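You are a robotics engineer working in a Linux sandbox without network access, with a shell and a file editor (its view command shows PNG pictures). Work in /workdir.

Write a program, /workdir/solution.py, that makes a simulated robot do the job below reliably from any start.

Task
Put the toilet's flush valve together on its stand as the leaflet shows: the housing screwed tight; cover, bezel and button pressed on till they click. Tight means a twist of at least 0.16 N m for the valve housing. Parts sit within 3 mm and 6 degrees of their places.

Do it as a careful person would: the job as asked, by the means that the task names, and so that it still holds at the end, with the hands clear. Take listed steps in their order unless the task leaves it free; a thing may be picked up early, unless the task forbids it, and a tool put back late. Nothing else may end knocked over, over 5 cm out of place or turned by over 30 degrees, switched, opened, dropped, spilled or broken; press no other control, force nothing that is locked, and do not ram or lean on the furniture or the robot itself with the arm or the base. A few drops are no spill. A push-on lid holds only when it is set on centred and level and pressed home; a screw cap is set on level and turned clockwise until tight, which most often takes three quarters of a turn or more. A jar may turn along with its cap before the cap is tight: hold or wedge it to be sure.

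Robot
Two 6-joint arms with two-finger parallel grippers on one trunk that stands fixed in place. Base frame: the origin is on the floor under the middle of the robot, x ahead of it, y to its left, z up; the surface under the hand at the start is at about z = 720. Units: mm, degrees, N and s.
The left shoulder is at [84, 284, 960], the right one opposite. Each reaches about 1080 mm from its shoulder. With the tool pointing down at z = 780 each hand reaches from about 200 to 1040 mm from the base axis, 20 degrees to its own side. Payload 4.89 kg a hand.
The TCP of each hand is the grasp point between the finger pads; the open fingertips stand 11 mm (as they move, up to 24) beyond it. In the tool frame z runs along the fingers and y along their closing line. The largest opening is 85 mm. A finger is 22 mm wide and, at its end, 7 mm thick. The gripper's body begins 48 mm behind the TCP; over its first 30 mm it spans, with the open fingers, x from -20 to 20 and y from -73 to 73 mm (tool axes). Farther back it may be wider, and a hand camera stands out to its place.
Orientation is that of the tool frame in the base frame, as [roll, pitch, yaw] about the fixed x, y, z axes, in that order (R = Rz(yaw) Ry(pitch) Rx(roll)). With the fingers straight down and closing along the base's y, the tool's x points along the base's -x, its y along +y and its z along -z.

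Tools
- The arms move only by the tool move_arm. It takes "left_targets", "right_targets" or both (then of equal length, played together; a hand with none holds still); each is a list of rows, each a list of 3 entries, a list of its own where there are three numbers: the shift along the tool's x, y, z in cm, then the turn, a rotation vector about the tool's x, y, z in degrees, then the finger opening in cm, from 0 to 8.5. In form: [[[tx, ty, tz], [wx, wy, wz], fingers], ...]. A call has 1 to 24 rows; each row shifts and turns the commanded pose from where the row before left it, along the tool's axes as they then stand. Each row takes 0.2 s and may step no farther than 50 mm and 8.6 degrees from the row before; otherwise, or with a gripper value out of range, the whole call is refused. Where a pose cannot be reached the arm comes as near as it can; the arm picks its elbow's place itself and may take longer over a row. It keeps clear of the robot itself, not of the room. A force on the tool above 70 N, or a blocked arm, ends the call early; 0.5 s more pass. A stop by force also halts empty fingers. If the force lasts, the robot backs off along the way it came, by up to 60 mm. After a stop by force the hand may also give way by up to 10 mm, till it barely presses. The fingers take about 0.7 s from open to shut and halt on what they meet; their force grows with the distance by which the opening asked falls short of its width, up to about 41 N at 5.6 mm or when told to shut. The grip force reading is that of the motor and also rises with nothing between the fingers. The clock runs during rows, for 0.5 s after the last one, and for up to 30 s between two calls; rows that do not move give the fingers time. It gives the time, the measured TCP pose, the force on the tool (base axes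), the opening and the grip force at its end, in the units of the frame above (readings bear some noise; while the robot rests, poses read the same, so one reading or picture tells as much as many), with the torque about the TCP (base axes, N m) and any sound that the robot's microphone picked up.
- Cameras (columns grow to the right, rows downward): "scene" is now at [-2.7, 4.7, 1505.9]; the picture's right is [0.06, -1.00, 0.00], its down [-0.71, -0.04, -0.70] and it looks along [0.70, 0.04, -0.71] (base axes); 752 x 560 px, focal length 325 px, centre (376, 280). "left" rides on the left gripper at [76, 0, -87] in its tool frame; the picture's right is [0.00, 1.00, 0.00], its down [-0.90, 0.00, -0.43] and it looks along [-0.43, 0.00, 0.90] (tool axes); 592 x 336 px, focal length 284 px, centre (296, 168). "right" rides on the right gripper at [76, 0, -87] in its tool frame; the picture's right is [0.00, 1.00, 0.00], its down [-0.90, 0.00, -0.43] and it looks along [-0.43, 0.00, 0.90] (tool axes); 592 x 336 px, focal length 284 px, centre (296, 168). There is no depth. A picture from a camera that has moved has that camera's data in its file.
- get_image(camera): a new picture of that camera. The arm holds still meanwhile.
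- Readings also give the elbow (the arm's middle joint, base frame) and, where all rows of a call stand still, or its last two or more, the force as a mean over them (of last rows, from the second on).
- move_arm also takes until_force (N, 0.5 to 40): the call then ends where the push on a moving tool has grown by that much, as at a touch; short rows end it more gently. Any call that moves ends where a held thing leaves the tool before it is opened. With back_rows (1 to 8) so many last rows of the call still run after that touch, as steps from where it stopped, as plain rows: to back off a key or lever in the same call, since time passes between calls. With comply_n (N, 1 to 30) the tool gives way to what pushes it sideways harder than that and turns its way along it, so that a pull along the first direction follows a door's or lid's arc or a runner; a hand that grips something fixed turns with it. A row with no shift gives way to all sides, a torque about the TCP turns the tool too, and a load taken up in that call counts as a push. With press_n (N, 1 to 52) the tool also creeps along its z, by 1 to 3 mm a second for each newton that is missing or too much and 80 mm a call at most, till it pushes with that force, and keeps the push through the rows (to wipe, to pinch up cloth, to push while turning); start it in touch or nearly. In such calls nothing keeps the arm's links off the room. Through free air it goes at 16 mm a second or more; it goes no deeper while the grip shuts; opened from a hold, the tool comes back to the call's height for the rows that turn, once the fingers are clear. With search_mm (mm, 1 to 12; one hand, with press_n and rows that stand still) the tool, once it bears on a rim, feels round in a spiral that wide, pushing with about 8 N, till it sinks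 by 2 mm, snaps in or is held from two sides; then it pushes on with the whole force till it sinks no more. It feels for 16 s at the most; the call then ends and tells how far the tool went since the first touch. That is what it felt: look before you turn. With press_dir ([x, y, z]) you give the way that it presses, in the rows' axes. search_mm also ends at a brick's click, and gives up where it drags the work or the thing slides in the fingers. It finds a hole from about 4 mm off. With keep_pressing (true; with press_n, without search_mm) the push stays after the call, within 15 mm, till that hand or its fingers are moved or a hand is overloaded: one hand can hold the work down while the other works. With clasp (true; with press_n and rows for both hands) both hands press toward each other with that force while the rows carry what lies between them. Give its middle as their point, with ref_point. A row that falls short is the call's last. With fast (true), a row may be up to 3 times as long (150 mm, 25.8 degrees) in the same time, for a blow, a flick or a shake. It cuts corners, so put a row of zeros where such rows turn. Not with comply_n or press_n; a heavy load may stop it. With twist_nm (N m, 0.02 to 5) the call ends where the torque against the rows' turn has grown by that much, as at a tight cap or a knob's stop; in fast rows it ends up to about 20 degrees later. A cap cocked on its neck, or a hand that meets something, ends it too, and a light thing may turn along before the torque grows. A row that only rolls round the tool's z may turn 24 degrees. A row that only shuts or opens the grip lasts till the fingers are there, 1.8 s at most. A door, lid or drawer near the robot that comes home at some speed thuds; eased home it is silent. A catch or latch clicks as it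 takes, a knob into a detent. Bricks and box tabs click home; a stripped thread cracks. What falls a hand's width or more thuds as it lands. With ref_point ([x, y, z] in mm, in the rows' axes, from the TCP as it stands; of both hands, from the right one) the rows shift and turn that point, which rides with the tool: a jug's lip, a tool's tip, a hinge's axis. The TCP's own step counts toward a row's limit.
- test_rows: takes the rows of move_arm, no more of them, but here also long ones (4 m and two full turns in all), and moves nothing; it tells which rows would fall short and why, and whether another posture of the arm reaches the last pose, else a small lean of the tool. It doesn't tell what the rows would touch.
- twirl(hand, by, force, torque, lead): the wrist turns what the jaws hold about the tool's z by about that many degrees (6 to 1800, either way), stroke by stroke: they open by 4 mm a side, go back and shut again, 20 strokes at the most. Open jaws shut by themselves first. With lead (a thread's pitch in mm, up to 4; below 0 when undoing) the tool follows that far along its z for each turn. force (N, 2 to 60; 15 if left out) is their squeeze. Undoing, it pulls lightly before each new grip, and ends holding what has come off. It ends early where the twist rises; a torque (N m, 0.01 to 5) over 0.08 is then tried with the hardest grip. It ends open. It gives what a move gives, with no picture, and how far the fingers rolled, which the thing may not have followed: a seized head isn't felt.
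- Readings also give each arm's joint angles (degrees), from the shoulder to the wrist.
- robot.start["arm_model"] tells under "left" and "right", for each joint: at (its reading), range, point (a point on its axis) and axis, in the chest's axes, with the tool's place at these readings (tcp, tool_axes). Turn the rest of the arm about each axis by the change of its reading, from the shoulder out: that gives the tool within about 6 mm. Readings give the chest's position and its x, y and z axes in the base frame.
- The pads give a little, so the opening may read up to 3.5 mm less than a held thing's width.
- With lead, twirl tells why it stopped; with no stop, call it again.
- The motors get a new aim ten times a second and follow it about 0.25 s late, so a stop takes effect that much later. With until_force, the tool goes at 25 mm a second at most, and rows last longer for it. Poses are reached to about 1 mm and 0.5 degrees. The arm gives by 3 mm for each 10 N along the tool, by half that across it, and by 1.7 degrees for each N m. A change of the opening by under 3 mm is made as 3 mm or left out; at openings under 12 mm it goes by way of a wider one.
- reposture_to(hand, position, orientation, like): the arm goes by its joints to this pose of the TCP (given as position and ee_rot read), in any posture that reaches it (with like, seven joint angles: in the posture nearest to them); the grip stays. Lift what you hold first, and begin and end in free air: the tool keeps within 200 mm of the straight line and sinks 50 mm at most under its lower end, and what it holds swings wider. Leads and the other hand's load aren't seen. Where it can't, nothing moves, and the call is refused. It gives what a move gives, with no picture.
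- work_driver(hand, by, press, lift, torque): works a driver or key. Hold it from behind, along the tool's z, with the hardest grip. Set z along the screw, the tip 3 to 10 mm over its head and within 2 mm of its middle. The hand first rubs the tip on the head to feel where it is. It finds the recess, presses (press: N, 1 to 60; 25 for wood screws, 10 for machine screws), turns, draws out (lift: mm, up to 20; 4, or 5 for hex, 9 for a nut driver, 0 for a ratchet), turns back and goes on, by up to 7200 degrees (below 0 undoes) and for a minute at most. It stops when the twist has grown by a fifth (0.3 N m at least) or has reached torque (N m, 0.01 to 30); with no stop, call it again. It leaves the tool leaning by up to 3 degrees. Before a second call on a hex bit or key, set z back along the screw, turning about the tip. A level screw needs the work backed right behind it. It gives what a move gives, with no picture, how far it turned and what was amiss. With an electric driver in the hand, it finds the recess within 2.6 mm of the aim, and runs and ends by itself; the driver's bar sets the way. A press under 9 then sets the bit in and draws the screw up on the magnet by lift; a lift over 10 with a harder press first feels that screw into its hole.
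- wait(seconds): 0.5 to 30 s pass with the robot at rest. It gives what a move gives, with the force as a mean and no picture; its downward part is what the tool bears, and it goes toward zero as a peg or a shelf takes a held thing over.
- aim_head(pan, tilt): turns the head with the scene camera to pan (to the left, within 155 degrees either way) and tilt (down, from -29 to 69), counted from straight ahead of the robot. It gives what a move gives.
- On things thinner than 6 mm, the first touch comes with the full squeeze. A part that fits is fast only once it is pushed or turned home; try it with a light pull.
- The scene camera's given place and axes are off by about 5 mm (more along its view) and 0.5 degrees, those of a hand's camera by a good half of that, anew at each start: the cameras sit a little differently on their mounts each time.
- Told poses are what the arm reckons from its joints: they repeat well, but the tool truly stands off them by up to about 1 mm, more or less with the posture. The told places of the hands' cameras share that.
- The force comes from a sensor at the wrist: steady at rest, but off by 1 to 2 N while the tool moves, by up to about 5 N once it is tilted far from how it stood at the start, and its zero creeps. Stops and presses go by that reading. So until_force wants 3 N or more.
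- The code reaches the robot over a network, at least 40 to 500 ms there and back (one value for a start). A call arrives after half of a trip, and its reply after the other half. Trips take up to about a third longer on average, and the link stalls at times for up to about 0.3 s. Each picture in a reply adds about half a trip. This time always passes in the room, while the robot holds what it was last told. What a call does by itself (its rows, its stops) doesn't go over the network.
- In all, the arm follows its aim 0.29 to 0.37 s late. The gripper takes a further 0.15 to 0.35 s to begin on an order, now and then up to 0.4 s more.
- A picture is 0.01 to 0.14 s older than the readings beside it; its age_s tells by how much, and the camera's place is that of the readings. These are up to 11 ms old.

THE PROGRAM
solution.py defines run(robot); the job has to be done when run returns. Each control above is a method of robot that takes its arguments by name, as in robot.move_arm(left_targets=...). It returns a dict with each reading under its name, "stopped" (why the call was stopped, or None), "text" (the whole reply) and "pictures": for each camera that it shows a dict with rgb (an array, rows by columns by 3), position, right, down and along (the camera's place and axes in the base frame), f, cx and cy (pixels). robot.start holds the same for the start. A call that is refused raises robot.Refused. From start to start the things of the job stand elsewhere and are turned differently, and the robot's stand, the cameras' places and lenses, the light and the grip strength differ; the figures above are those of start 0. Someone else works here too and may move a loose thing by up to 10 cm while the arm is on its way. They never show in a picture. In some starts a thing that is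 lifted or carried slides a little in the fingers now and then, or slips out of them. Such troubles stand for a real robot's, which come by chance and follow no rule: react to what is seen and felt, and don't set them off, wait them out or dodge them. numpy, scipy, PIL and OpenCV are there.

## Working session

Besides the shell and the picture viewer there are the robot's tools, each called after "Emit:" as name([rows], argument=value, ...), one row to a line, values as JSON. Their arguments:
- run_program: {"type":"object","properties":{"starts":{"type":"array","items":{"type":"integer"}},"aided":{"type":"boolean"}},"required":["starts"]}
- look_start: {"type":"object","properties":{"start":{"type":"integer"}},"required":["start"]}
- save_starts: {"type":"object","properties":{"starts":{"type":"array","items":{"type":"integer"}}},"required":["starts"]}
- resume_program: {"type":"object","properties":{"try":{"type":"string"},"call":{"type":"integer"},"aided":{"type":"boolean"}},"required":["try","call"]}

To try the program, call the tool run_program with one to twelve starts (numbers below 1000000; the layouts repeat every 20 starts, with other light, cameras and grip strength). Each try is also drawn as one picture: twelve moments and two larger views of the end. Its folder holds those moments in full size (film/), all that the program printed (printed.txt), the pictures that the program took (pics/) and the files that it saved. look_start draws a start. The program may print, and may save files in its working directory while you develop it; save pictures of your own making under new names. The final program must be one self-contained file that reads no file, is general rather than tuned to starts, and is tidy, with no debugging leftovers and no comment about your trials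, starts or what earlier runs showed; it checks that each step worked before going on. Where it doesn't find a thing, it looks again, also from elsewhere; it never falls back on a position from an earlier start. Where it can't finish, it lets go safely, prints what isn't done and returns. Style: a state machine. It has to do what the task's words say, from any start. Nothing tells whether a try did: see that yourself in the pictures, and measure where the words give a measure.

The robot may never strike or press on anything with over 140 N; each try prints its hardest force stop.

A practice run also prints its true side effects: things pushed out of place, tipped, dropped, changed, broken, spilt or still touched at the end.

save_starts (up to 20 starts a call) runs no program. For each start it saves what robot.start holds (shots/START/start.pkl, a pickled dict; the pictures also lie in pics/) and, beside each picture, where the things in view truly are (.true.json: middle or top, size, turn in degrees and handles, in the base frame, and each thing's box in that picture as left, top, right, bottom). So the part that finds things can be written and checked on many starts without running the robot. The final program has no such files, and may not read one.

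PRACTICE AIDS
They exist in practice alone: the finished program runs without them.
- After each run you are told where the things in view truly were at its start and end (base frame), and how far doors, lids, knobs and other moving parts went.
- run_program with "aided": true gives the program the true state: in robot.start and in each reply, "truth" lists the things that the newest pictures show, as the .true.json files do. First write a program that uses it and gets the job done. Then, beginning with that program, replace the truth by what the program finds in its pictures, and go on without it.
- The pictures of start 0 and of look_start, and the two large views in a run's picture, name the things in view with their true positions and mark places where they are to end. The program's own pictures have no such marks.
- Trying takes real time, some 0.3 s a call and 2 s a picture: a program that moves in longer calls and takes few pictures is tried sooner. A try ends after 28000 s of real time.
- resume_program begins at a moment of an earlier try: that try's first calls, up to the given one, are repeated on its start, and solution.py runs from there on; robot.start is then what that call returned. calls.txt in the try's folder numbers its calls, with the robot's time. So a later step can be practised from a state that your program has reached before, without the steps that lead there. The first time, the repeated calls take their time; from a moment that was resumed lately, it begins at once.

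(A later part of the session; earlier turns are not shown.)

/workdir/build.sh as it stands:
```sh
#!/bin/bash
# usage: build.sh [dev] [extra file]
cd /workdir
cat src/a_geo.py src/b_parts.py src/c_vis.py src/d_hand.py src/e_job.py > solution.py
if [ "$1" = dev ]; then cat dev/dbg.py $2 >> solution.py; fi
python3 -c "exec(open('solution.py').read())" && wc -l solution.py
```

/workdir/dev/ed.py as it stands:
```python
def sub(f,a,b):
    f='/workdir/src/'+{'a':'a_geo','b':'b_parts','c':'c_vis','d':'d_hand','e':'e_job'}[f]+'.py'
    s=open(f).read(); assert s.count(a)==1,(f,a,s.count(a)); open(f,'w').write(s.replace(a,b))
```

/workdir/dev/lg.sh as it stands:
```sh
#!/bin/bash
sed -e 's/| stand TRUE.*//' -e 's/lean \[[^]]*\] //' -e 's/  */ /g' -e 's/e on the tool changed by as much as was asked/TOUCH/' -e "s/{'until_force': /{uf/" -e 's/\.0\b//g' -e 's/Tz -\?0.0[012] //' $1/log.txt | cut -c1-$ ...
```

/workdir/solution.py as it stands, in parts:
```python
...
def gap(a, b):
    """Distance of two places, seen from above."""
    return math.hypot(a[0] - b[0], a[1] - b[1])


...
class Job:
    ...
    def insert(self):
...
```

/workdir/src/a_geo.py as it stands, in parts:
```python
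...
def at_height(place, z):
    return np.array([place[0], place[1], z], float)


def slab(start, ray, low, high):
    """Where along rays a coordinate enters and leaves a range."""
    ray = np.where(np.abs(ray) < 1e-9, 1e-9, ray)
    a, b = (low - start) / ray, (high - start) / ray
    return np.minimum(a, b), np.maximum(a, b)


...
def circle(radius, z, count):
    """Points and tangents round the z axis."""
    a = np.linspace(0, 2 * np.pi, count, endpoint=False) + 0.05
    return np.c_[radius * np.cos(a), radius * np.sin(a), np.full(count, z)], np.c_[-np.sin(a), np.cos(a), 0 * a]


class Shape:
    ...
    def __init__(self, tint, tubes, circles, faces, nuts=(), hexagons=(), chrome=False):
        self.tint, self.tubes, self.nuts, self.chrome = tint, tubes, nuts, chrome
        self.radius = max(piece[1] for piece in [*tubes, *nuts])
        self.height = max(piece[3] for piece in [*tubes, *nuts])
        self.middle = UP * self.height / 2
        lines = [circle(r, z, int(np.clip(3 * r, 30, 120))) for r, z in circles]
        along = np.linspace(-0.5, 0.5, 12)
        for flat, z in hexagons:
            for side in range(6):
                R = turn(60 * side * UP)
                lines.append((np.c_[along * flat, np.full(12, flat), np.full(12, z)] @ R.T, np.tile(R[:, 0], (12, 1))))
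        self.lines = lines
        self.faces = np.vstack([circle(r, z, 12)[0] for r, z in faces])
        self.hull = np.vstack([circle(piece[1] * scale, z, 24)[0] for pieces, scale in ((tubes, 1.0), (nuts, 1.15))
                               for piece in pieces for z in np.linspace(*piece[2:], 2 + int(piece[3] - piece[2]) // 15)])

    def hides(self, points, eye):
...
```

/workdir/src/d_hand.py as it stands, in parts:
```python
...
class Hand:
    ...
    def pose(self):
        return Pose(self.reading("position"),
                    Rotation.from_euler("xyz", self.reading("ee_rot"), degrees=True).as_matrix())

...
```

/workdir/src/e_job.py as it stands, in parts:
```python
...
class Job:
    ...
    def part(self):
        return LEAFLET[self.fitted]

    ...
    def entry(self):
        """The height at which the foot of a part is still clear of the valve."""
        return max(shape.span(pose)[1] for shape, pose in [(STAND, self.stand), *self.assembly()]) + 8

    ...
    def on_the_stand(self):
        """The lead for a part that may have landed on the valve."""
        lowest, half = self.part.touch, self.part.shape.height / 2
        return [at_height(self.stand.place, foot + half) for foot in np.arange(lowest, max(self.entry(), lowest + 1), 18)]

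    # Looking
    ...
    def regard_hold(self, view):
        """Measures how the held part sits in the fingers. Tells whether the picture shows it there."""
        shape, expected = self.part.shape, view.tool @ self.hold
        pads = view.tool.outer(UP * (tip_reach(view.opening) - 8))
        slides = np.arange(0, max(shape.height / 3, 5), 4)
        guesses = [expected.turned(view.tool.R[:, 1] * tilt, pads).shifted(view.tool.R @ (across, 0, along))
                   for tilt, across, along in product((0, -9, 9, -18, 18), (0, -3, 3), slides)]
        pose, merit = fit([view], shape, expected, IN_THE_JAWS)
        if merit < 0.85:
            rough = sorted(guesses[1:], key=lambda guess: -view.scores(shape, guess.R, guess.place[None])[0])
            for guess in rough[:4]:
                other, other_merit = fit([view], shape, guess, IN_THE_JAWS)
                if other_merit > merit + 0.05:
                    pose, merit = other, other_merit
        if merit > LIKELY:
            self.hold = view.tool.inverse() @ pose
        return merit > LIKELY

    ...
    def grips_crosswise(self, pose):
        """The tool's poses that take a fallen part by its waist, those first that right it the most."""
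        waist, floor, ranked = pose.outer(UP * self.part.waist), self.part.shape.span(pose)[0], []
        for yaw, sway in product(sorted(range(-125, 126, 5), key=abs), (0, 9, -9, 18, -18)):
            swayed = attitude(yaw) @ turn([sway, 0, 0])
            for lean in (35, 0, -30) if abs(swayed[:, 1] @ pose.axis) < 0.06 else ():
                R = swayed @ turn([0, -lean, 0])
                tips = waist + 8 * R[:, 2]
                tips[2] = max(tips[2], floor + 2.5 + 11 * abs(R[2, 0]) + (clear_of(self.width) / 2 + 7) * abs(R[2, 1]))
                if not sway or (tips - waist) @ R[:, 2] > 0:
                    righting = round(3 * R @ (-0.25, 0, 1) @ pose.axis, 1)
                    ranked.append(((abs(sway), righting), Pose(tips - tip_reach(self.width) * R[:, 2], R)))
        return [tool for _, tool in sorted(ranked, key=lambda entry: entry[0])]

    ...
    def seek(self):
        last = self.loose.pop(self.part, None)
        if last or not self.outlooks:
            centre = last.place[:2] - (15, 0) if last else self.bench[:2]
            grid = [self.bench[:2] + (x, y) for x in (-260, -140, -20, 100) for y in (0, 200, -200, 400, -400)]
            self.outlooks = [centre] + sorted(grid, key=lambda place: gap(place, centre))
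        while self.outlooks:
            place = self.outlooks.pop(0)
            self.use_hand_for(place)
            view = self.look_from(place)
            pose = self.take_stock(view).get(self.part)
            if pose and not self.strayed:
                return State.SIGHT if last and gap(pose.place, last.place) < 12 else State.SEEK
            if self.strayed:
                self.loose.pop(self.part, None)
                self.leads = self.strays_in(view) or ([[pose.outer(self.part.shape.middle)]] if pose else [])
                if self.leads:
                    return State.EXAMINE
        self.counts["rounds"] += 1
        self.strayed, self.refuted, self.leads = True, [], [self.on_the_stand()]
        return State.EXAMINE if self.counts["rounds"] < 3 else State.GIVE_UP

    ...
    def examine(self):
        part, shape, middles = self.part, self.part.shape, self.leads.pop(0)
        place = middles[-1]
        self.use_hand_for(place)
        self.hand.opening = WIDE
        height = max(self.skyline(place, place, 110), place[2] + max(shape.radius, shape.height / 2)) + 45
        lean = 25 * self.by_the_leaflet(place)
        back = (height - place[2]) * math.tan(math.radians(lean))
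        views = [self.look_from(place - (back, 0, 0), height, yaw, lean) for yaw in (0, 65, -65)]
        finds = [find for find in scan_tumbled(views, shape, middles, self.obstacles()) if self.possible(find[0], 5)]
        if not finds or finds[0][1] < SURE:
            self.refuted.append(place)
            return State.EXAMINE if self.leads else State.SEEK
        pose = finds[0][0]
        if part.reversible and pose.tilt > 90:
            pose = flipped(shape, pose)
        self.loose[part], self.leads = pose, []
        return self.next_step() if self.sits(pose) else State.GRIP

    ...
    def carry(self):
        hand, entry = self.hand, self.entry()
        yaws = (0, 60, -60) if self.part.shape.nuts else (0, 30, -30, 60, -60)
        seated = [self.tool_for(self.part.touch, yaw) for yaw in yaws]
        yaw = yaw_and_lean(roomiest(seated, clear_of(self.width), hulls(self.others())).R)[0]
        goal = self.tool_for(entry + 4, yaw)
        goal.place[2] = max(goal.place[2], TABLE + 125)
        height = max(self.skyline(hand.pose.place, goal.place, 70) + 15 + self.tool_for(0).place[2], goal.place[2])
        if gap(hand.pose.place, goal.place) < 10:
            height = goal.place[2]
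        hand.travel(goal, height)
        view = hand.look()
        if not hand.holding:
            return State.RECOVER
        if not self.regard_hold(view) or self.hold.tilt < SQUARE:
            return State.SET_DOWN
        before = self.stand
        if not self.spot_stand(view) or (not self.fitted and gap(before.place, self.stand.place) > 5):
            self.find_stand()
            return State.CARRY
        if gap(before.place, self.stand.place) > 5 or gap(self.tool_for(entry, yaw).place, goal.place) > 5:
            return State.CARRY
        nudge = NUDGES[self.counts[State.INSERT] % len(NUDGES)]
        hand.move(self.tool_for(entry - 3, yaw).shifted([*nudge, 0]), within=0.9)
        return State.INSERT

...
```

```bash
cd /workdir; python3 dev/seq.py runs/03[012]_*; dev/lg.sh runs/030_start24 170 | grep -v "^ PIC" | head -44; echo; dev/lg.sh runs/031_start29 170 | grep -v "^ PIC" | awk '/^GRIP/{f=1} f' | head -18;  dev/lg.sh runs/031_start29 170 | grep press_n | head -16 | cut -c1-100
```

```text
030_start24 641s maxF 3 bezel:G | seat  kXGDXGDXGDXGcIr?
031_start29 799s maxF 2 housing:D | housing  kXGDXGDXGcIWr?
032_start16 1070s maxF 2 button:G | button  ?XGkXGDXGDXGcIr?P
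SEEK valve seat
 82.4 l n2 w85 -> [687.3 5.1 934.7] yaw -0.2 F [-0.5 -0.1 1.1] w 85.2 TRUE [883, 44, 749] yaw -113 tilt 103 z [706, 792]
 stand True [685.31 -28.92 720. ] tilt 0 yaw -0.5 0.84
 stock button [ 724. -245. 729.] 0.94; ring [671. 242. 729.] 0.91; float [777. 242. 729.] 0.90; seal [671. 141. 738.] 0.87; piston [ 787. -190. 731.] 0.83; bezel [ 660. -
 tumbled 1 [905. 41. 752.] [884.9 44.4 747. ] t102 0.75 | [885.9 41. 759. ] t84 0.57 | [890.8 41.4 756.1] t82 0.52
 tumbled 1 [693. -40. 752.] [678.7 -26.7 747.6] t160 0.12 | [682.1 -27.9 746.6] t146 0.11 | [677.2 -26.9 756.9] t24 0.00
 tumbled 1 [ 632. -144. 752.] [ 654.2 -167.9 749.1] t153 0.43 | [ 653.8 -171.9 741.4] t158 0.41 | [ 654. -173.8 736.6] t165 0.40
 strays [array([885., 44., 752.])]
EXAMINE valve seat
 95.3 l n8 w85 -> [850.7 44.4 826.5] yaw -0.1 F [-0.1 0.4 0.3] Tz 0.06 w 85.2 TRUE [883, 44, 749] yaw -113 tilt 103 z [706, 792]
 98.8 l n11 w85 -> [850.5 44.4 826.6] yaw 65.1 F [ 0. -0.7 0. ] Tz 0.13 w 85.2 TRUE [883, 44, 749] yaw -113 tilt 103 z [706, 792]
 104.2 l n20 w85 -> [850.6 44.4 827.3] yaw -65.2 F [-0.3 0.1 -0.5] Tz 0.08 w 85.2 TRUE [883, 44, 749] yaw -113 tilt 103 z [706, 792]
 tumbled 3 [885. 44. 752.] [883. 44.3 749. ] t103 0.84 | [884.1 43.9 747.2] t94 0.50 | [892.7 45.4 752.4] t93 0.42
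GRIP valve seat
 126.7 l n14 w78 -> [840.4 59.8 804.5] yaw -19.9 F [1.3 0.8 0. ] Tz 0.03 w 78.4 TRUE [883, 44, 749] yaw -113 tilt 103 z [706, 792]
 131.6 l n20 w78 {uf6} -> [871.4 48.6 756.6] yaw -19.9 F [ 0.4 1.2 -0.1] Tz 0.04 w 78.4 TRUE [883, 44, 749] yaw -113 tilt 103 z [706, 792]
 134.1 l n2 w51 -> [871.4 48.7 757. ] yaw -19.9 F [0.5 1. 0.1] Tz 0.05 w 55.9 TRUE [884, 44, 749] yaw -113 tilt 103 z [705, 792]
 hold True [-27.73 0.7 22.7 ] axis [ 0.93 0. -0.37] 0.87 world [905.25 37.25 754.19] tilt 103.2 yaw -125.4
SET_DOWN valve seat
 138.7 l n16 w51 -> [509.7 101.7 799.4] yaw -90 F [-0.1 0.4 0.2] Tz 0.04 w 55.9 TRUE [510, 91, 787] yaw -178 tilt 84 z [745, 828]
 142.2 l n16 w51 {uf4} -> [509.8 101.4 766.1] yaw -90 F [ 0.4 -0.5 -1.3] w 55.9 TOUCH TRUE [510, 91, 753] yaw -179 tilt 85 z [712, 794]
 144.1 l n2 w78 -> [509.8 101.4 766.1] yaw -90 F [ 0.2 -0.6 -0.4] Tz 0.03 w 78.4 TRUE [512, 105, 749] yaw 157 tilt 113 z [706, 793]
 145.9 l n5 w78 -> [509.4 127.6 831.3] yaw -90 F [ 0.4 0. -0.4] w 78.4 TRUE [512, 106, 749] yaw 157 tilt 113 z [706, 793]
 148.4 l n8 w78 -> [509.9 127.6 935.6] yaw -89.8 F [ 0. -0.3 0.2] w 78.4 TRUE [512, 106, 749] yaw 157 tilt 113 z [706, 793]
EXAMINE valve seat
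 152.1 l n14 w85 -> [511.3 90.7 828.4] yaw 0.1 F [-0.4 -0.2 0.9] w 85.2 TRUE [512, 106, 749] yaw 157 tilt 113 z [706, 793]
 155.7 l n11 w85 -> [510. 90.1 828.9] yaw 64.8 F [-0.5 0.6 -0.3] w 85.2 TRUE [512, 106, 749] yaw 157 tilt 113 z [706, 793]
 161.1 l n20 w85 -> [510.2 90.1 829.1] yaw -65.1 F [-0.5 0. 0.4] w 85.2 TRUE [512, 106, 749] yaw 157 tilt 113 z [706, 793]
 tumbled 3 [511. 90. 755.] [511.6 106.5 749.8] t113 0.73 | [513.2 106.9 745.8] t124 0.44 | [513. 105.2 747.9] t137 0.39
GRIP valve seat
 173.8 l n16 w78 -> [527.2 150.7 808.2] yaw -109.9 F [0.2 0.7 0.4] w 78.4 TRUE [512, 106, 749] yaw 157 tilt 113 z [706, 793]
 178.9 l n21 w78 {uf6} -> [515.2 116.8 756.4] yaw -109.9 F [0.2 0.1 0.1] w 78.4 TRUE [512, 106, 749] yaw 157 tilt 113 z [706, 793]
 181.2 l n2 w51 -> [515.3 116.9 756.5] yaw -109.8 F [ 0.5 -0.1 0.3] w 56.8 TRUE [511, 105, 749] yaw 157 tilt 112 z [706, 793]
 hold True [-28.34 0.09 18.12] axis [ 0.97 -0.01 -0.23] 0.80 world [503.97 85.26 757.97] tilt 111.8 yaw 142
SET_DOWN valve seat
 184.5 l n9 w51 -> [509.9 99.1 800.6] yaw -90.8 F [ 0.1 0.5 -0.5] w 56.8 TRUE [510, 90, 789] yaw -180 tilt 90 z [751, 827]
 188.3 l n16 w51 {uf4} -> [510.1 99.6 762.8] yaw -90.8 F [-0.5 -0.7 -0.1] Tz 0.04 w 56.4 TOUCH TRUE [510, 91, 752] yaw -180 tilt 95 z [712, 793]
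 190.2 l n2 w78 -> [510.1 99.6 762.9] yaw -90.8 F [-0.3 -0.7 0.5] w 78.9 TRUE [516, 88, 749] yaw -179 tilt 88 z [705, 792]
 192.1 l n5 w78 -> [510.1 115.8 831.4] yaw -90.8 F [ 0.7 -0.3 -0.3] w 78.9 TRUE [516, 88, 749] yaw -179 tilt 88 z [705, 792]
 194.1 l n6 w78 -> [510. 115.3 935.7] yaw -90.7 F [-0.2 0.8 0.1] w 78.9 TRUE [516, 88, 749] yaw -179 tilt 88 z [705, 792]
EXAMINE valve seat
 197.8 l n14 w85 -> [509.4 90.8 824.2] yaw 0.3 F [ 0. 0.8 -0.4] w 85.2 TRUE [516, 88, 749] yaw -179 tilt 88 z [705, 792]
 201.4 l n11 w85 -> [510.2 91.1 825.2] yaw 64.8 F [-0.9 0.4 0.5] w 85.2 TRUE [516, 88, 749] yaw -179 tilt 88 z [705, 792]
 206.8 l n20 w85 -> [510.2 90.8 825.3] yaw -65 F [0.3 0.1 0.1] w 85.2 TRUE [516, 88, 749] yaw -179 tilt 88 z [705, 792]

GRIP valve housing
 432.3 l n13 w78 -> [867.2 66.2 803.4] yaw -39 F [-0.4 -0.4 -0.3] w 78.8 TRUE [869, 67, 749] yaw -39 tilt 90 z [714, 784]
 435.5 l n11 w78 {uf6} -> [866.9 66.3 772.6] yaw -39 F [-0.5 -0.1 -0.2] w 78.8 TRUE [869, 67, 749] yaw -39 tilt 90 z [714, 784]
 438.1 l n2 w51 -> [867. 66.4 772.9] yaw -39 F [-0.6 0. -0.1] w 57.6 TRUE [868, 66, 749] yaw -39 tilt 91 z [714, 783]
 hold True [ 0.26 29.36 23.46] axis [-0. -1. -0.] 0.90 world [885.28 89.58 749.65] tilt 90.3 yaw -24.7
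SET_DOWN valve housing
 443.5 l n20 w51 -> [489.8 240.1 812.4] yaw -90.2 F [-0.5 0. -1.2] w 57.6 TRUE [490, 239, 788] yaw -90 tilt 90 z [753, 823]
 447.5 l n16 w51 {uf4} -> [490. 240. 772.6] yaw -90.2 F [-0.3 -0.2 0.3] w 57.6 TOUCH TRUE [490, 239, 749] yaw -90 tilt 90 z [714, 783]
 449.2 l n2 w78 -> [489.9 240. 772.7] yaw -90.2 F [-0.1 0. -0.7] w 78.8 TRUE [490, 243, 749] yaw -90 tilt 90 z [712, 786]
 451.1 l n5 w78 -> [489.7 240.1 842.6] yaw -90.2 F [-0.4 0. -1. ] Tz -0.03 w 78.8 TRUE [490, 243, 749] yaw -90 tilt 90 z [712, 786]
 453.1 l n5 w78 -> [489.7 240.6 935.1] yaw -90.2 F [-0.6 -0.2 -1.1] Tz -0.03 w 78.8 TRUE [490, 243, 749] yaw -90 tilt 90 z [712, 786]
EXAMINE valve housing
 456.8 l n14 w85 -> [490.5 240.3 823.6] yaw 0.2 F [-0.5 0.1 -0.6] w 84.8 TRUE [490, 243, 749] yaw -90 tilt 90 z [712, 786]
 460.4 l n11 w85 -> [490.5 240.2 823.8] yaw 64.8 F [ 0.1 0.1 -0.5] w 84.8 TRUE [490, 243, 749] yaw -90 tilt 90 z [712, 786]
 465.8 l n20 w85 -> [490.4 240.1 823.1] yaw -64.7 F [-0.2 0.1 -0.2] w 84.8 TRUE [490, 243, 749] yaw -90 tilt 90 z [712, 786]
 tumbled 3 [490. 240. 749.] [489.1 243. 749. ] t90 0.81 | [495.9 243.1 748.7] t89 0.67 | [489.2 243.1 749. ] t89 0.43
GRIP valve housing
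 479.5 l n18 w78 -> [453. 243. 801.7] yaw -0.3 F [-0.8 1.5 0.3] Tz -0.11 w 77.9 TRUE [490, 243, 749] yaw -90 tilt 90 z [712, 786]
 562.2 l n16 w0 {'press_n': 8, 'twist_nm': 0.2} -> [665.4 120.2 829.9] yaw -109.6 F [-1.9 -0.1 5.9] 
 575.4 l n14 w0 {'press_n': 8, 'twist_nm': 0.2} -> [665.5 119.7 830.3] yaw -70.7 F [-2.7 -0.1 8.2] T
 577.1 l n4 w0 {'press_n': 8} -> [665.5 119.7 830.1] yaw -87.7 F [-2.3 -0.3 8.1] w 58 TRUE [666, 120
 578.9 l n4 w0 {'press_n': 8} -> [665.5 119.7 829.9] yaw -106.3 F [-2.1 -0.1 8.1] w 58 TRUE [666, 12
 580.2 l n2 w0 {'press_n': 8} -> [665.4 119.7 829.9] yaw -109.8 F [-0.3 -0.9 8. ] Tz 0.03 w 58 TRUE 
 591.4 l n4 w0 {'press_n': 8} -> [665.2 120.5 831.9] yaw 93 F [-0.2 -0.6 7.6] w 57.6 TRUE [666, 120,
 593.1 l n4 w0 {'press_n': 8} -> [665.5 120.5 831.8] yaw 74.4 F [ 1.1 -0.6 7.6] Tz 0.03 w 57.6 TRUE 
 594.8 l n4 w0 {'press_n': 8} -> [665.7 120.5 831.6] yaw 56.5 F [ 0.1 -0.7 7.4] Tz 0.03 w 57.6 TRUE 
 596.6 l n4 w0 {'press_n': 8} -> [665.8 120.4 831.4] yaw 38.8 F [ 1. -0.9 7.1] w 57.6 TRUE [665, 120
 598.3 l n4 w0 {'press_n': 8} -> [665.8 120.2 831.1] yaw 20.4 F [ 0.5 -1.7 7.3] Tz 0.19 w 57.6 TRUE 
 599.6 l n2 w0 {'press_n': 8} -> [665.9 120.1 831.1] yaw 14.4 F [ 0.2 -0.9 7.7] Tz 0.27 w 57.6 TRUE 
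 685.2 l n5 w34 {'press_n': 22} -> [665.4 119.8 869.2] yaw 0.2 F [-5.5 0. 20.4] Tz 0.03 w 34.7 snap 
 752.4 l n5 w0 {'press_n': 22} -> [665.2 119.4 905.2] yaw 0.1 F [-3.8 1.1 22.4] w 0 snap TRUE [667, 
 791.3 l n5 w0 {'press_n': 22} -> [664.8 119.9 925.7] yaw -0.2 F [-3.6 -0.2 22. ] w 0 TRUE [668, 120
 793.2 l n5 w0 {'press_n': 36} -> [664.5 119.2 924.8] yaw -0.1 F [-5. 1.1 36.8] w 0 snap TRUE [667, 
```

```bash
cd /workdir; python3 - <<'E'
import sys; sys.path.insert(0,'dev')
from ed import sub
sub('e','''        if not finds or finds[0][1] < SURE:
            self.refuted.append(place)''','''        needed = SURE_ON_THE_VALVE if gap(place, self.stand.place) < 20 else SURE
        if not finds or finds[0][1] < needed:
            self.refuted.append(place)''')
sub('e','''SURE = 0.55                 # merits
LIKELY = 0.42
''','''LIKELY = 0.42               # merits
SURE = 0.55
SURE_ON_THE_VALVE = 0.62    # where the edges of the parts below flatter a find
''')
E
./build.sh; awk 'length>120{print FILENAME":"FNR": "$0}' src/*.py; python3 -m pyflakes solution.py 2>&1 | head; python3 - <<'E'
import re,ast
s=open('/workdir/solution.py').read(); t=ast.parse(s)
names=set()
for n in ast.walk(t):
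    if isinstance(n,(ast.FunctionDef,ast.ClassDef)): names.add(n.name)
    if isinstance(n,ast.Name) and isinstance(n.ctx,ast.Store): names.add(n.id)
    if isinstance(n,ast.Attribute) and isinstance(n.ctx,ast.Store): names.add(n.attr)
print([n for n in names if len(re.findall(r'\b'+n+r'\b',s))<2])
E
```

```text
1313 solution.py
src/a_geo.py:140:                                for piece in pieces for z in np.linspace(*piece[2:], 2 + int(piece[3] - piece[2]) // 15)])
src/b_parts.py:67:     circles=[(18.4, 11.9), (12.4, 12.1), (11.4, 11), (18.8, 0.3), (11.5, 0.3)], faces=[(15.4, 12), (15.2, 0), (18.7, 6)]),
src/e_job.py:131:         return [at_height(self.stand.place, foot + half) for foot in np.arange(lowest, max(self.entry(), lowest + 1), 18)]
src/e_job.py:186:             taken = any(gap(pose.place, other.place) < 0.8 * (part.shape.radius + shape.radius) for shape, other in things)
src/e_job.py:229:         for lean, yaw, side in product((0, 20, -20, 35, -35), (0, 20, -20, 40, -40, 60, -60, 85, -85, 110, -110), (1, -1)):
python3.13: No module named pyflakes
['give_up', 'calibrate', 'release', 'advance', 'examine', 'survey', 'recover', 'sight', '__matmul__']
```

```bash
cd /workdir; python3 - <<'E'
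import sys; sys.path.insert(0,'dev')
from ed import sub
sub('a','''        self.hull = np.vstack([circle(piece[1] * scale, z, 24)[0] for pieces, scale in ((tubes, 1.0), (nuts, 1.15))
                               for piece in pieces for z in np.linspace(*piece[2:], 2 + int(piece[3] - piece[2]) // 15)])
''','''        self.hull = np.vstack([circle(outer * scale, z, 24)[0]
                               for pieces, scale in ((tubes, 1.0), (nuts, 1.15))
                               for _, outer, bottom, top in pieces
                               for z in np.linspace(bottom, top, 2 + int(top - bottom) // 15)])
''')
sub('b','''(18.8, 0.3), (11.5, 0.3)], faces=''','''(18.8, 0.3), (11.5, 0.3)],
    faces=''')
sub('e','''        lowest, half = self.part.touch, self.part.shape.height / 2
        return [at_height(self.stand.place, foot + half) for foot in np.arange(lowest, max(self.entry(), lowest + 1), 18)]
''','''        feet = np.arange(self.part.touch, max(self.entry(), self.part.touch + 1), 18)
        return [at_height(self.stand.place, foot + self.part.shape.height / 2) for foot in feet]
''')
sub('e','''            taken = any(gap(pose.place, other.place) < 0.8 * (part.shape.radius + shape.radius) for shape, other in things)
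''','''            taken = any(gap(pose.place, other.place) < 0.8 * (part.shape.radius + shape.radius)
                        for shape, other in things)
''')
sub('e','''        for lean, yaw, side in product((0, 20, -20, 35, -35), (0, 20, -20, 40, -40, 60, -60, 85, -85, 110, -110), (1, -1)):
''','''        for lean, yaw, side in product(either_way(20, 35), either_way(20, 40, 60, 85, 110), (1, -1)):
''')
sub('e','product(sorted(range(-125, 126, 5), key=abs), (0, 9, -9, 18, -18))','product(either_way(*range(5, 126, 5)), either_way(9, 18))')
sub('e','product((0, -9, 9, -18, 18), (0, -3, 3), slides)]','product(either_way(9, 18), either_way(3), slides)]')
sub('e','yaws = (0, 60, -60) if self.part.shape.nuts else (0, 30, -30, 60, -60)','yaws = either_way(60) if self.part.shape.nuts else either_way(30, 60)')
sub('e','yaw, lean) for yaw in (0, 65, -65)]','yaw, lean) for yaw in either_way(65)]')
sub('e','for y in (0, 200, -200, 400, -400)]','for y in either_way(200, 400)]')
sub('a','''def slab(start''','''def either_way(*sizes):
    """Zero, then each size with both signs."""
    return [0] + [sign * size for size in sizes for sign in (1, -1)]


def slab(start''')
E
./build.sh; awk 'length>120{print FILENAME":"FNR": "$0}' src/*.py; ./build.sh dev dev/x_drop.py
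```

```text
1322 solution.py
1413 solution.py
```

Emit:
run_program(starts=[42,43,44,46,47,48,50,53], aided=true)

```text
start 42: the program ran to its end; ended at 822 s after 320 calls; force stops 0; side effects: none; picture: runs/033_start42/film.png
truly, at the start (base frame, mm): valve stand middle [735.0, 70.0, 732.0], turned -90.0 degrees; valve seat middle [825.0, 240.0, 752.0], turned -90.0 degrees; rubber seal middle [720.0, 240.0, 739.0], turned -90.0 degrees; valve piston middle [837.0, -90.0, 787.0], turned -90.0 degrees; valve float middle [825.0, 340.0, 744.0], turned -90.0 degrees; spacer ring middle [720.0, 340.0, 735.0], turned -90.0 degrees; valve housing middle [839.0, -214.0, 758.0], turned -90.0 degrees; valve cover middle [711.0, -214.0, 744.0], turned -90.0 degrees; button bezel middle [711.0, -86.0, 742.0], turned -90.0 degrees; flush button middle [775.0, -146.0, 738.0], turned -90.0 degrees; seal board middle [775.0, 290.0, 728.0], turned -90.0 degrees; housing board middle [775.0, -150.0, 734.0], turned -90.0 degrees
truly, at the end (base frame, mm): valve stand middle [735.0, 70.0, 732.0], turned -90.0 degrees; valve seat middle [734.0, 70.0, 757.0], turned -90.0 degrees; rubber seal middle [734.0, 69.0, 779.0], turned -99.0 degrees; valve piston middle [837.0, -90.0, 787.0], turned -90.0 degrees; valve float middle [825.0, 340.0, 744.0], turned -90.0 degrees; spacer ring middle [720.0, 340.0, 735.0], turned -90.0 degrees; valve housing middle [839.0, -214.0, 758.0], turned -90.0 degrees; valve cover middle [711.0, -214.0, 744.0], turned -90.0 degrees; button bezel middle [711.0, -86.0, 742.0], turned -90.0 degrees; flush button middle [775.0, -146.0, 738.0], turned -90.0 degrees; seal board middle [775.0, 290.0, 728.0], turned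 -90.0 degrees
carry: forced drop
valve seat: slipped out of the fingers
valve seat: fitted
carry: forced drop
rubber seal: slipped out of the fingers
grip: the left hand cannot reach [1013.  498.  811.]
Not done: rubber seal, valve piston, valve housing, valve float, valve cover, spacer ring, button bezel, flush button

start 43: the program ran to its end; ended at 2574 s after 918 calls; force stops 0; side effects: valve bezel on the floor; picture: runs/033_start43/film.png
truly, at the start (base frame, mm): valve stand middle [685.0, -30.0, 732.0], turned -90.0 degrees; valve seat middle [775.0, 140.0, 752.0], turned -90.0 degrees; rubber seal middle [670.0, 140.0, 739.0], turned -90.0 degrees; valve piston middle [787.0, -190.0, 787.0], turned -90.0 degrees; valve float middle [775.0, 240.0, 744.0], turned -90.0 degrees; spacer ring middle [670.0, 240.0, 735.0], turned -90.0 degrees; valve housing middle [789.0, -314.0, 758.0], turned -90.0 degrees; valve cover middle [661.0, -314.0, 744.0], turned -90.0 degrees; button bezel middle [661.0, -186.0, 742.0], turned -90.0 degrees; flush button middle [725.0, -246.0, 738.0], turned -90.0 degrees; seal board middle [725.0, 190.0, 728.0], turned -90.0 degrees; housing board middle [725.0, -250.0, 734.0], turned -90.0 degrees
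truly, at the end (base frame, mm): valve stand middle [685.0, -30.0, 732.0], turned -90.0 degrees; flush button middle [729.0, -293.0, 738.0], turned -96.0 degrees; housing board middle [725.0, -250.0, 734.0], turned -90.0 degrees; seal board middle [725.0, 190.0, 728.0], turned -90.0 degrees
carry: forced drop
valve seat: slipped out of the fingers
valve seat: fitted
carry: forced drop
rubber seal: slipped out of the fingers
rubber seal: fitted
carry: forced drop
valve piston: slipped out of the fingers
valve piston: fitted
carry: forced drop
valve housing: slipped out of the fingers
valve housing: tight at 0.30 N m
valve housing: fitted
carry: forced drop
valve float: slipped out of the fingers
valve float: fitted
carry: forced drop
valve cover: slipped out of the fingers
valve cover: clicked
valve cover: fitted
carry: forced drop
spacer ring: slipped out of the fingers
spacer ring: fitted
carry: forced drop
button bezel: slipped out of the fingers
Not done: button bezel, flush button

start 44: the program ran to its end; ended at 1016 s after 417 calls; force stops 0; side effects: none; picture: runs/033_start44/film.png
truly, at the start (base frame, mm): valve stand middle [685.0, -30.0, 732.0], turned -90.0 degrees; valve seat middle [775.0, 140.0, 752.0], turned -90.0 degrees; rubber seal middle [670.0, 140.0, 739.0], turned -90.0 degrees; valve piston middle [787.0, -190.0, 787.0], turned -90.0 degrees; valve float middle [775.0, 240.0, 744.0], turned -90.0 degrees; spacer ring middle [670.0, 240.0, 735.0], turned -90.0 degrees; valve housing middle [789.0, -314.0, 758.0], turned -90.0 degrees; valve cover middle [661.0, -314.0, 744.0], turned -90.0 degrees; button bezel middle [661.0, -186.0, 742.0], turned -90.0 degrees; flush button middle [725.0, -246.0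, 738.0], turned -90.0 degrees; housing board middle [725.0, -250.0, 734.0], turned -90.0 degrees; seal board middle [725.0, 190.0, 728.0], turned -90.0 degrees
truly, at the end (base frame, mm): valve stand middle [685.0, -30.0, 732.0], turned -90.0 degrees; valve seat middle [685.0, -30.0, 757.0], turned -152.0 degrees; valve piston middle [685.0, -30.0, 820.0], turned -96.0 degrees; spacer ring middle [686.0, -30.0, 852.0], turned -90.0 degrees; valve housing middle [685.0, -30.0, 793.0], turned 90.0 degrees; valve cover middle [685.0, -30.0, 831.0], turned -50.0 degrees; button bezel middle [685.0, -30.0, 879.0], turned -89.0 degrees; flush button middle [685.0, -30.0, 892.0], turned -147.0 degrees; housing board middle [725.0, -250.0, 734.0], turned -90.0 degrees; seal board middle [725.0, 191.0, 728.0], turned -90.0 degrees
carry: forced drop
valve seat: slipped out of the fingers
valve seat: fitted
carry: forced drop
rubber seal: slipped out of the fingers
rubber seal: fitted
carry: forced drop
valve piston: slipped out of the fingers
valve piston: fitted
carry: forced drop
valve housing: slipped out of the fingers
valve housing: tight at 0.30 N m
valve housing: fitted
carry: forced drop
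valve float: slipped out of the fingers
valve float: fitted
carry: forced drop
valve cover: slipped out of the fingers
valve cover: clicked
valve cover: fitted
carry: forced drop
spacer ring: slipped out of the fingers
spacer ring: fitted
carry: forced drop
button bezel: slipped out of the fingers
button bezel: clicked
button bezel: fitted
carry: forced drop
flush button: slipped out of the fingers
flush button: clicked
flush button: fitted
The flush valve is put together.

start 46: the program ran to its end; ended at 1685 s after 706 calls; force stops 0; side effects: none; picture: runs/033_start46/film.png
truly, at the start (base frame, mm): valve stand middle [635.0, -80.0, 732.0], turned -90.0 degrees; valve seat middle [725.0, 90.0, 752.0], turned -90.0 degrees; rubber seal middle [620.0, 90.0, 739.0], turned -90.0 degrees; valve piston middle [737.0, -240.0, 787.0], turned -90.0 degrees; valve float middle [725.0, 190.0, 744.0], turned -90.0 degrees; spacer ring middle [620.0, 190.0, 735.0], turned -90.0 degrees; valve housing middle [739.0, -364.0, 758.0], turned -90.0 degrees; valve cover middle [611.0, -364.0, 744.0], turned -90.0 degrees; button bezel middle [611.0, -236.0, 742.0], turned -90.0 degrees; flush button middle [675.0, -296.0, 738.0], turned -90.0 degrees; housing board middle [675.0, -300.0, 734.0], turned -90.0 degrees; seal board middle [675.0, 140.0, 728.0], turned -90.0 degrees
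truly, at the end (base frame, mm): valve stand middle [635.0, -80.0, 732.0], turned -90.0 degrees; valve seat middle [635.0, -80.0, 757.0], turned -92.0 degrees; valve piston middle [636.0, -80.0, 820.0], turned -91.0 degrees; spacer ring middle [636.0, -80.0, 852.0], turned 75.0 degrees; valve housing middle [635.0, -80.0, 793.0], turned -97.0 degrees; valve cover middle [635.0, -80.0, 831.0], turned -88.0 degrees; button bezel middle [636.0, -80.0, 879.0], turned 149.0 degrees; flush button middle [636.0, -80.0, 892.0], turned -54.0 degrees; housing board middle [675.0, -300.0, 734.0], turned -90.0 degrees; seal board middle [675.0, 140.0, 728.0], turned -90.0 degrees
carry: forced drop
valve seat: slipped out of the fingers
valve seat: fitted
carry: forced drop
rubber seal: slipped out of the fingers
grip: the right hand cannot reach [659.  77. 832.]
rubber seal: fitted
carry: forced drop
valve piston: slipped out of the fingers
valve piston: fitted
carry: forced drop
valve housing: slipped out of the fingers
valve housing: tight at 0.28 N m
valve housing: fitted
carry: forced drop
valve float: slipped out of the fingers
valve float: fitted
carry: forced drop
valve cover: slipped out of the fingers
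valve cover: clicked
valve cover: fitted
carry: forced drop
spacer ring: slipped out of the fingers
spacer ring: fitted
carry: forced drop
button bezel: slipped out of the fingers
button bezel: clicked
button bezel: fitted
carry: forced drop
flush button: slipped out of the fingers
flush button: clicked
flush button: fitted
The flush valve is put together.

start 47: the program ran to its end; ended at 1556 s after 582 calls; force stops 0; side effects: none; picture: runs/033_start47/film.png
truly, at the start (base frame, mm): valve stand middle [735.0, 20.0, 732.0], turned -90.0 degrees; valve seat middle [825.0, 190.0, 752.0], turned -90.0 degrees; rubber seal middle [720.0, 190.0, 739.0], turned -90.0 degrees; valve piston middle [837.0, -140.0, 787.0], turned -90.0 degrees; valve float middle [825.0, 290.0, 744.0], turned -90.0 degrees; spacer ring middle [720.0, 290.0, 735.0], turned -90.0 degrees; valve housing middle [839.0, -264.0, 758.0], turned -90.0 degrees; valve cover middle [711.0, -264.0, 744.0], turned -90.0 degrees; button bezel middle [711.0, -136.0, 742.0], turned -90.0 degrees; flush button middle [775.0, -196.0, 738.0], turned -90.0 degrees; housing board middle [775.0, -200.0, 734.0], turned -90.0 degrees; seal board middle [775.0, 240.0, 728.0], turned -90.0 degrees
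truly, at the end (base frame, mm): valve stand middle [735.0, 20.0, 732.0], turned -90.0 degrees; valve seat middle [735.0, 20.0, 757.0], turned -92.0 degrees; valve piston middle [736.0, 20.0, 820.0], turned -93.0 degrees; spacer ring middle [736.0, 20.0, 852.0], turned -45.0 degrees; valve housing middle [735.0, 20.0, 793.0], turned -109.0 degrees; valve cover middle [735.0, 20.0, 831.0], turned -104.0 degrees; button bezel middle [736.0, 20.0, 879.0], turned -21.0 degrees; flush button middle [736.0, 20.0, 892.0], turned 104.0 degrees; seal board middle [775.0, 240.0, 728.0], turned -90.0 degrees; housing board middle [775.0, -200.0, 734.0], turned -90.0 degrees
carry: forced drop
valve seat: slipped out of the fingers
valve seat: fitted
carry: forced drop
rubber seal: slipped out of the fingers
rubber seal: fitted
carry: forced drop
valve piston: slipped out of the fingers
valve piston: fitted
carry: forced drop
valve housing: slipped out of the fingers
grip: the right hand cannot reach [ 821. -139.  827.]
valve housing: tight at 0.29 N m
valve housing: fitted
carry: forced drop
valve float: slipped out of the fingers
valve float: fitted
carry: forced drop
valve cover: slipped out of the fingers
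valve cover: clicked
valve cover: fitted
carry: forced drop
spacer ring: slipped out of the fingers
spacer ring: fitted
carry: forced drop
button bezel: slipped out of the fingers
button bezel: clicked
button bezel: fitted
carry: forced drop
flush button: slipped out of the fingers
flush button: clicked
flush button: fitted
The flush valve is put together.

start 48: the program ran to its end; ended at 923 s after 407 calls; force stops 0; side effects: none; picture: runs/033_start48/film.png
truly, at the start (base frame, mm): valve stand middle [635.0, 120.0, 732.0], turned -90.0 degrees; valve seat middle [727.0, 294.0, 752.0], turned -89.0 degrees; rubber seal middle [622.0, 293.0, 739.0], turned -89.0 degrees; valve piston middle [737.0, -40.0, 787.0], turned -90.0 degrees; valve float middle [725.0, 394.0, 744.0], turned -89.0 degrees; spacer ring middle [620.0, 393.0, 735.0], turned -89.0 degrees; valve housing middle [739.0, -164.0, 758.0], turned -90.0 degrees; valve cover middle [611.0, -164.0, 744.0], turned -90.0 degrees; button bezel middle [611.0, -36.0, 742.0], turned -90.0 degrees; flush button middle [675.0, -96.0, 738.0], turned -90.0 degrees; seal board middle [676.0, 343.0, 728.0], turned -89.0 degrees; housing board middle [675.0, -100.0, 734.0], turned -90.0 degrees
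truly, at the end (base frame, mm): valve stand middle [635.0, 120.0, 732.0], turned -90.0 degrees; valve seat middle [635.0, 120.0, 757.0], turned -92.0 degrees; spacer ring middle [635.0, 120.0, 852.0], turned -89.0 degrees; valve housing middle [635.0, 120.0, 793.0], turned 86.0 degrees; valve cover middle [635.0, 120.0, 831.0], turned -92.0 degrees; button bezel middle [636.0, 120.0, 879.0], turned -87.0 degrees; flush button middle [636.0, 120.0, 892.0], turned -151.0 degrees; seal board middle [676.0, 343.0, 728.0], turned -89.0 degrees
carry: forced drop
valve seat: slipped out of the fingers
valve seat: fitted
carry: forced drop
rubber seal: slipped out of the fingers
rubber seal: fitted
carry: forced drop
valve piston: slipped out of the fingers
valve piston: fitted
carry: forced drop
valve housing: slipped out of the fingers
valve housing: tight at 0.28 N m
valve housing: fitted
carry: forced drop
valve float: slipped out of the fingers
valve float: fitted
carry: forced drop
valve cover: slipped out of the fingers
valve cover: clicked
valve cover: fitted
carry: forced drop
spacer ring: slipped out of the fingers
spacer ring: fitted
carry: forced drop
button bezel: clicked
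button bezel: fitted
carry: forced drop
flush button: slipped out of the fingers
flush button: clicked
flush button: fitted
The flush valve is put together.

start 50: the program ran to its end; ended at 2496 s after 816 calls; force stops 0; side effects: none; picture: runs/033_start50/film.png
truly, at the start (base frame, mm): valve stand middle [685.0, 20.0, 732.0], turned -90.0 degrees; valve seat middle [775.0, 190.0, 752.0], turned -90.0 degrees; rubber seal middle [670.0, 190.0, 739.0], turned -90.0 degrees; valve piston middle [787.0, -140.0, 787.0], turned -90.0 degrees; valve float middle [775.0, 290.0, 744.0], turned -90.0 degrees; spacer ring middle [670.0, 290.0, 735.0], turned -90.0 degrees; valve housing middle [789.0, -264.0, 758.0], turned -90.0 degrees; valve cover middle [661.0, -264.0, 744.0], turned -90.0 degrees; button bezel middle [661.0, -136.0, 742.0], turned -90.0 degrees; flush button middle [725.0, -196.0, 738.0], turned -90.0 degrees; seal board middle [725.0, 240.0, 728.0], turned -90.0 degrees; housing board middle [725.0, -200.0, 734.0], turned -90.0 degrees
truly, at the end (base frame, mm): valve stand middle [685.0, 20.0, 732.0], turned -90.0 degrees; valve seat middle [685.0, 20.0, 757.0], turned -31.0 degrees; rubber seal middle [685.0, 21.0, 779.0], turned -92.0 degrees; valve piston middle [666.0, 33.0, 825.0], turned 18.0 degrees; valve float middle [775.0, 290.0, 744.0], turned -90.0 degrees; spacer ring middle [670.0, 290.0, 735.0], turned -90.0 degrees; valve housing middle [1064.0, -168.0, 750.0], turned -159.0 degrees; valve cover middle [661.0, -264.0, 744.0], turned -90.0 degrees; button bezel middle [661.0, -136.0, 742.0], turned -90.0 degrees; flush button middle [725.0, -196.0, 738.0], turned -90.0 degrees; seal board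 middle [725.0, 240.0, 728.0], turned -90.0 degrees; housing board middle [725.0, -200.0, 734.0], turned -90.0 degrees
truly, parts that move: alarm battery cover turns from 0 (shut) to 105 (open) degrees: -0 at the start, -0 to -0 on the way, -0 at the end
carry: forced drop
valve seat: slipped out of the fingers
valve seat: fitted
carry: forced drop
rubber seal: slipped out of the fingers
rubber seal: fitted
carry: forced drop
valve piston: slipped out of the fingers
valve piston: fitted
carry: forced drop
valve housing: slipped out of the fingers
Not done: valve housing, valve float, valve cover, spacer ring, button bezel, flush button

start 53: the program ran to its end; ended at 1726 s after 552 calls; force stops 0; side effects: none; picture: runs/033_start53/film.png
truly, at the start (base frame, mm): valve stand middle [671.0, -30.0, 732.0], turned -91.0 degrees; valve seat middle [775.0, 140.0, 752.0], turned -90.0 degrees; rubber seal middle [670.0, 140.0, 739.0], turned -90.0 degrees; valve piston middle [787.0, -190.0, 787.0], turned -90.0 degrees; valve float middle [775.0, 240.0, 744.0], turned -90.0 degrees; spacer ring middle [670.0, 240.0, 735.0], turned -90.0 degrees; valve housing middle [789.0, -314.0, 758.0], turned -90.0 degrees; valve cover middle [661.0, -314.0, 744.0], turned -90.0 degrees; button bezel middle [661.0, -186.0, 742.0], turned -90.0 degrees; flush button middle [725.0, -246.0, 738.0], turned -90.0 degrees; housing board middle [725.0, -250.0, 734.0], turned -90.0 degrees; seal board middle [725.0, 190.0, 728.0], turned -90.0 degrees
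truly, at the end (base frame, mm): valve stand middle [671.0, -30.0, 732.0], turned -91.0 degrees; valve seat middle [671.0, -30.0, 757.0], turned 29.0 degrees; valve piston middle [672.0, -30.0, 821.0], turned -90.0 degrees; valve float middle [774.0, 260.0, 744.0], turned -91.0 degrees; spacer ring middle [670.0, 240.0, 735.0], turned -90.0 degrees; valve housing middle [894.0, -102.0, 749.0], turned -2.0 degrees; valve cover middle [661.0, -314.0, 744.0], turned -90.0 degrees; button bezel middle [661.0, -186.0, 742.0], turned -90.0 degrees; flush button middle [725.0, -246.0, 738.0], turned -90.0 degrees; housing board middle [725.0, -250.0, 734.0], turned -90.0 degrees; seal board middle [725.0, 190.0, 728.0], turned -90.0 degrees
carry: forced drop
valve seat: slipped out of the fingers
valve seat: fitted
carry: forced drop
rubber seal: slipped out of the fingers
rubber seal: fitted
carry: forced drop
valve piston: fitted
carry: forced drop
valve housing: slipped out of the fingers
Not done: valve housing, valve float, valve cover, spacer ring, button bezel, flush button
```

```bash
cd /workdir; ls; ls runs | tail -12; wc -l src/*; python3 dev/seq.py runs/033_start42 runs/033_start53
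```

```text
build.sh
dev
pics
runs
shots
solution.py
src
src_020
src_024
src_028
start0
029_start109
030_start24
031_start29
032_start16
033_start42
033_start43
033_start44
033_start46
033_start47
033_start48
033_start50
033_start53
  209 src/a_geo.py
   83 src/b_parts.py
  272 src/c_vis.py
  159 src/d_hand.py
  599 src/e_job.py
 1322 total
033_start42 822s maxF 3 seal:G | seat low@(0,0,757)t0 ksGc!? | seal low@(1,3,781)t7 ksGc!?XGkXkXkXG!kXkXkXGkXkXkXGkXk#
033_start53 1726s maxF 2 seat:I | seat mid@(120,226,752)t0 ksGc!kXGcIcIcIcIr? | seal late@(0,166,739)t0 ksGc!?XkXGcIr? | piston low@(1,0,821)t0 ksGc!cIr? | housing late@(223,-72,749)t90 ksGc!?XkXkXkXkXXkXXkXkXkXkXkXkXkXkXkXkXkXkXkXkXk#
```

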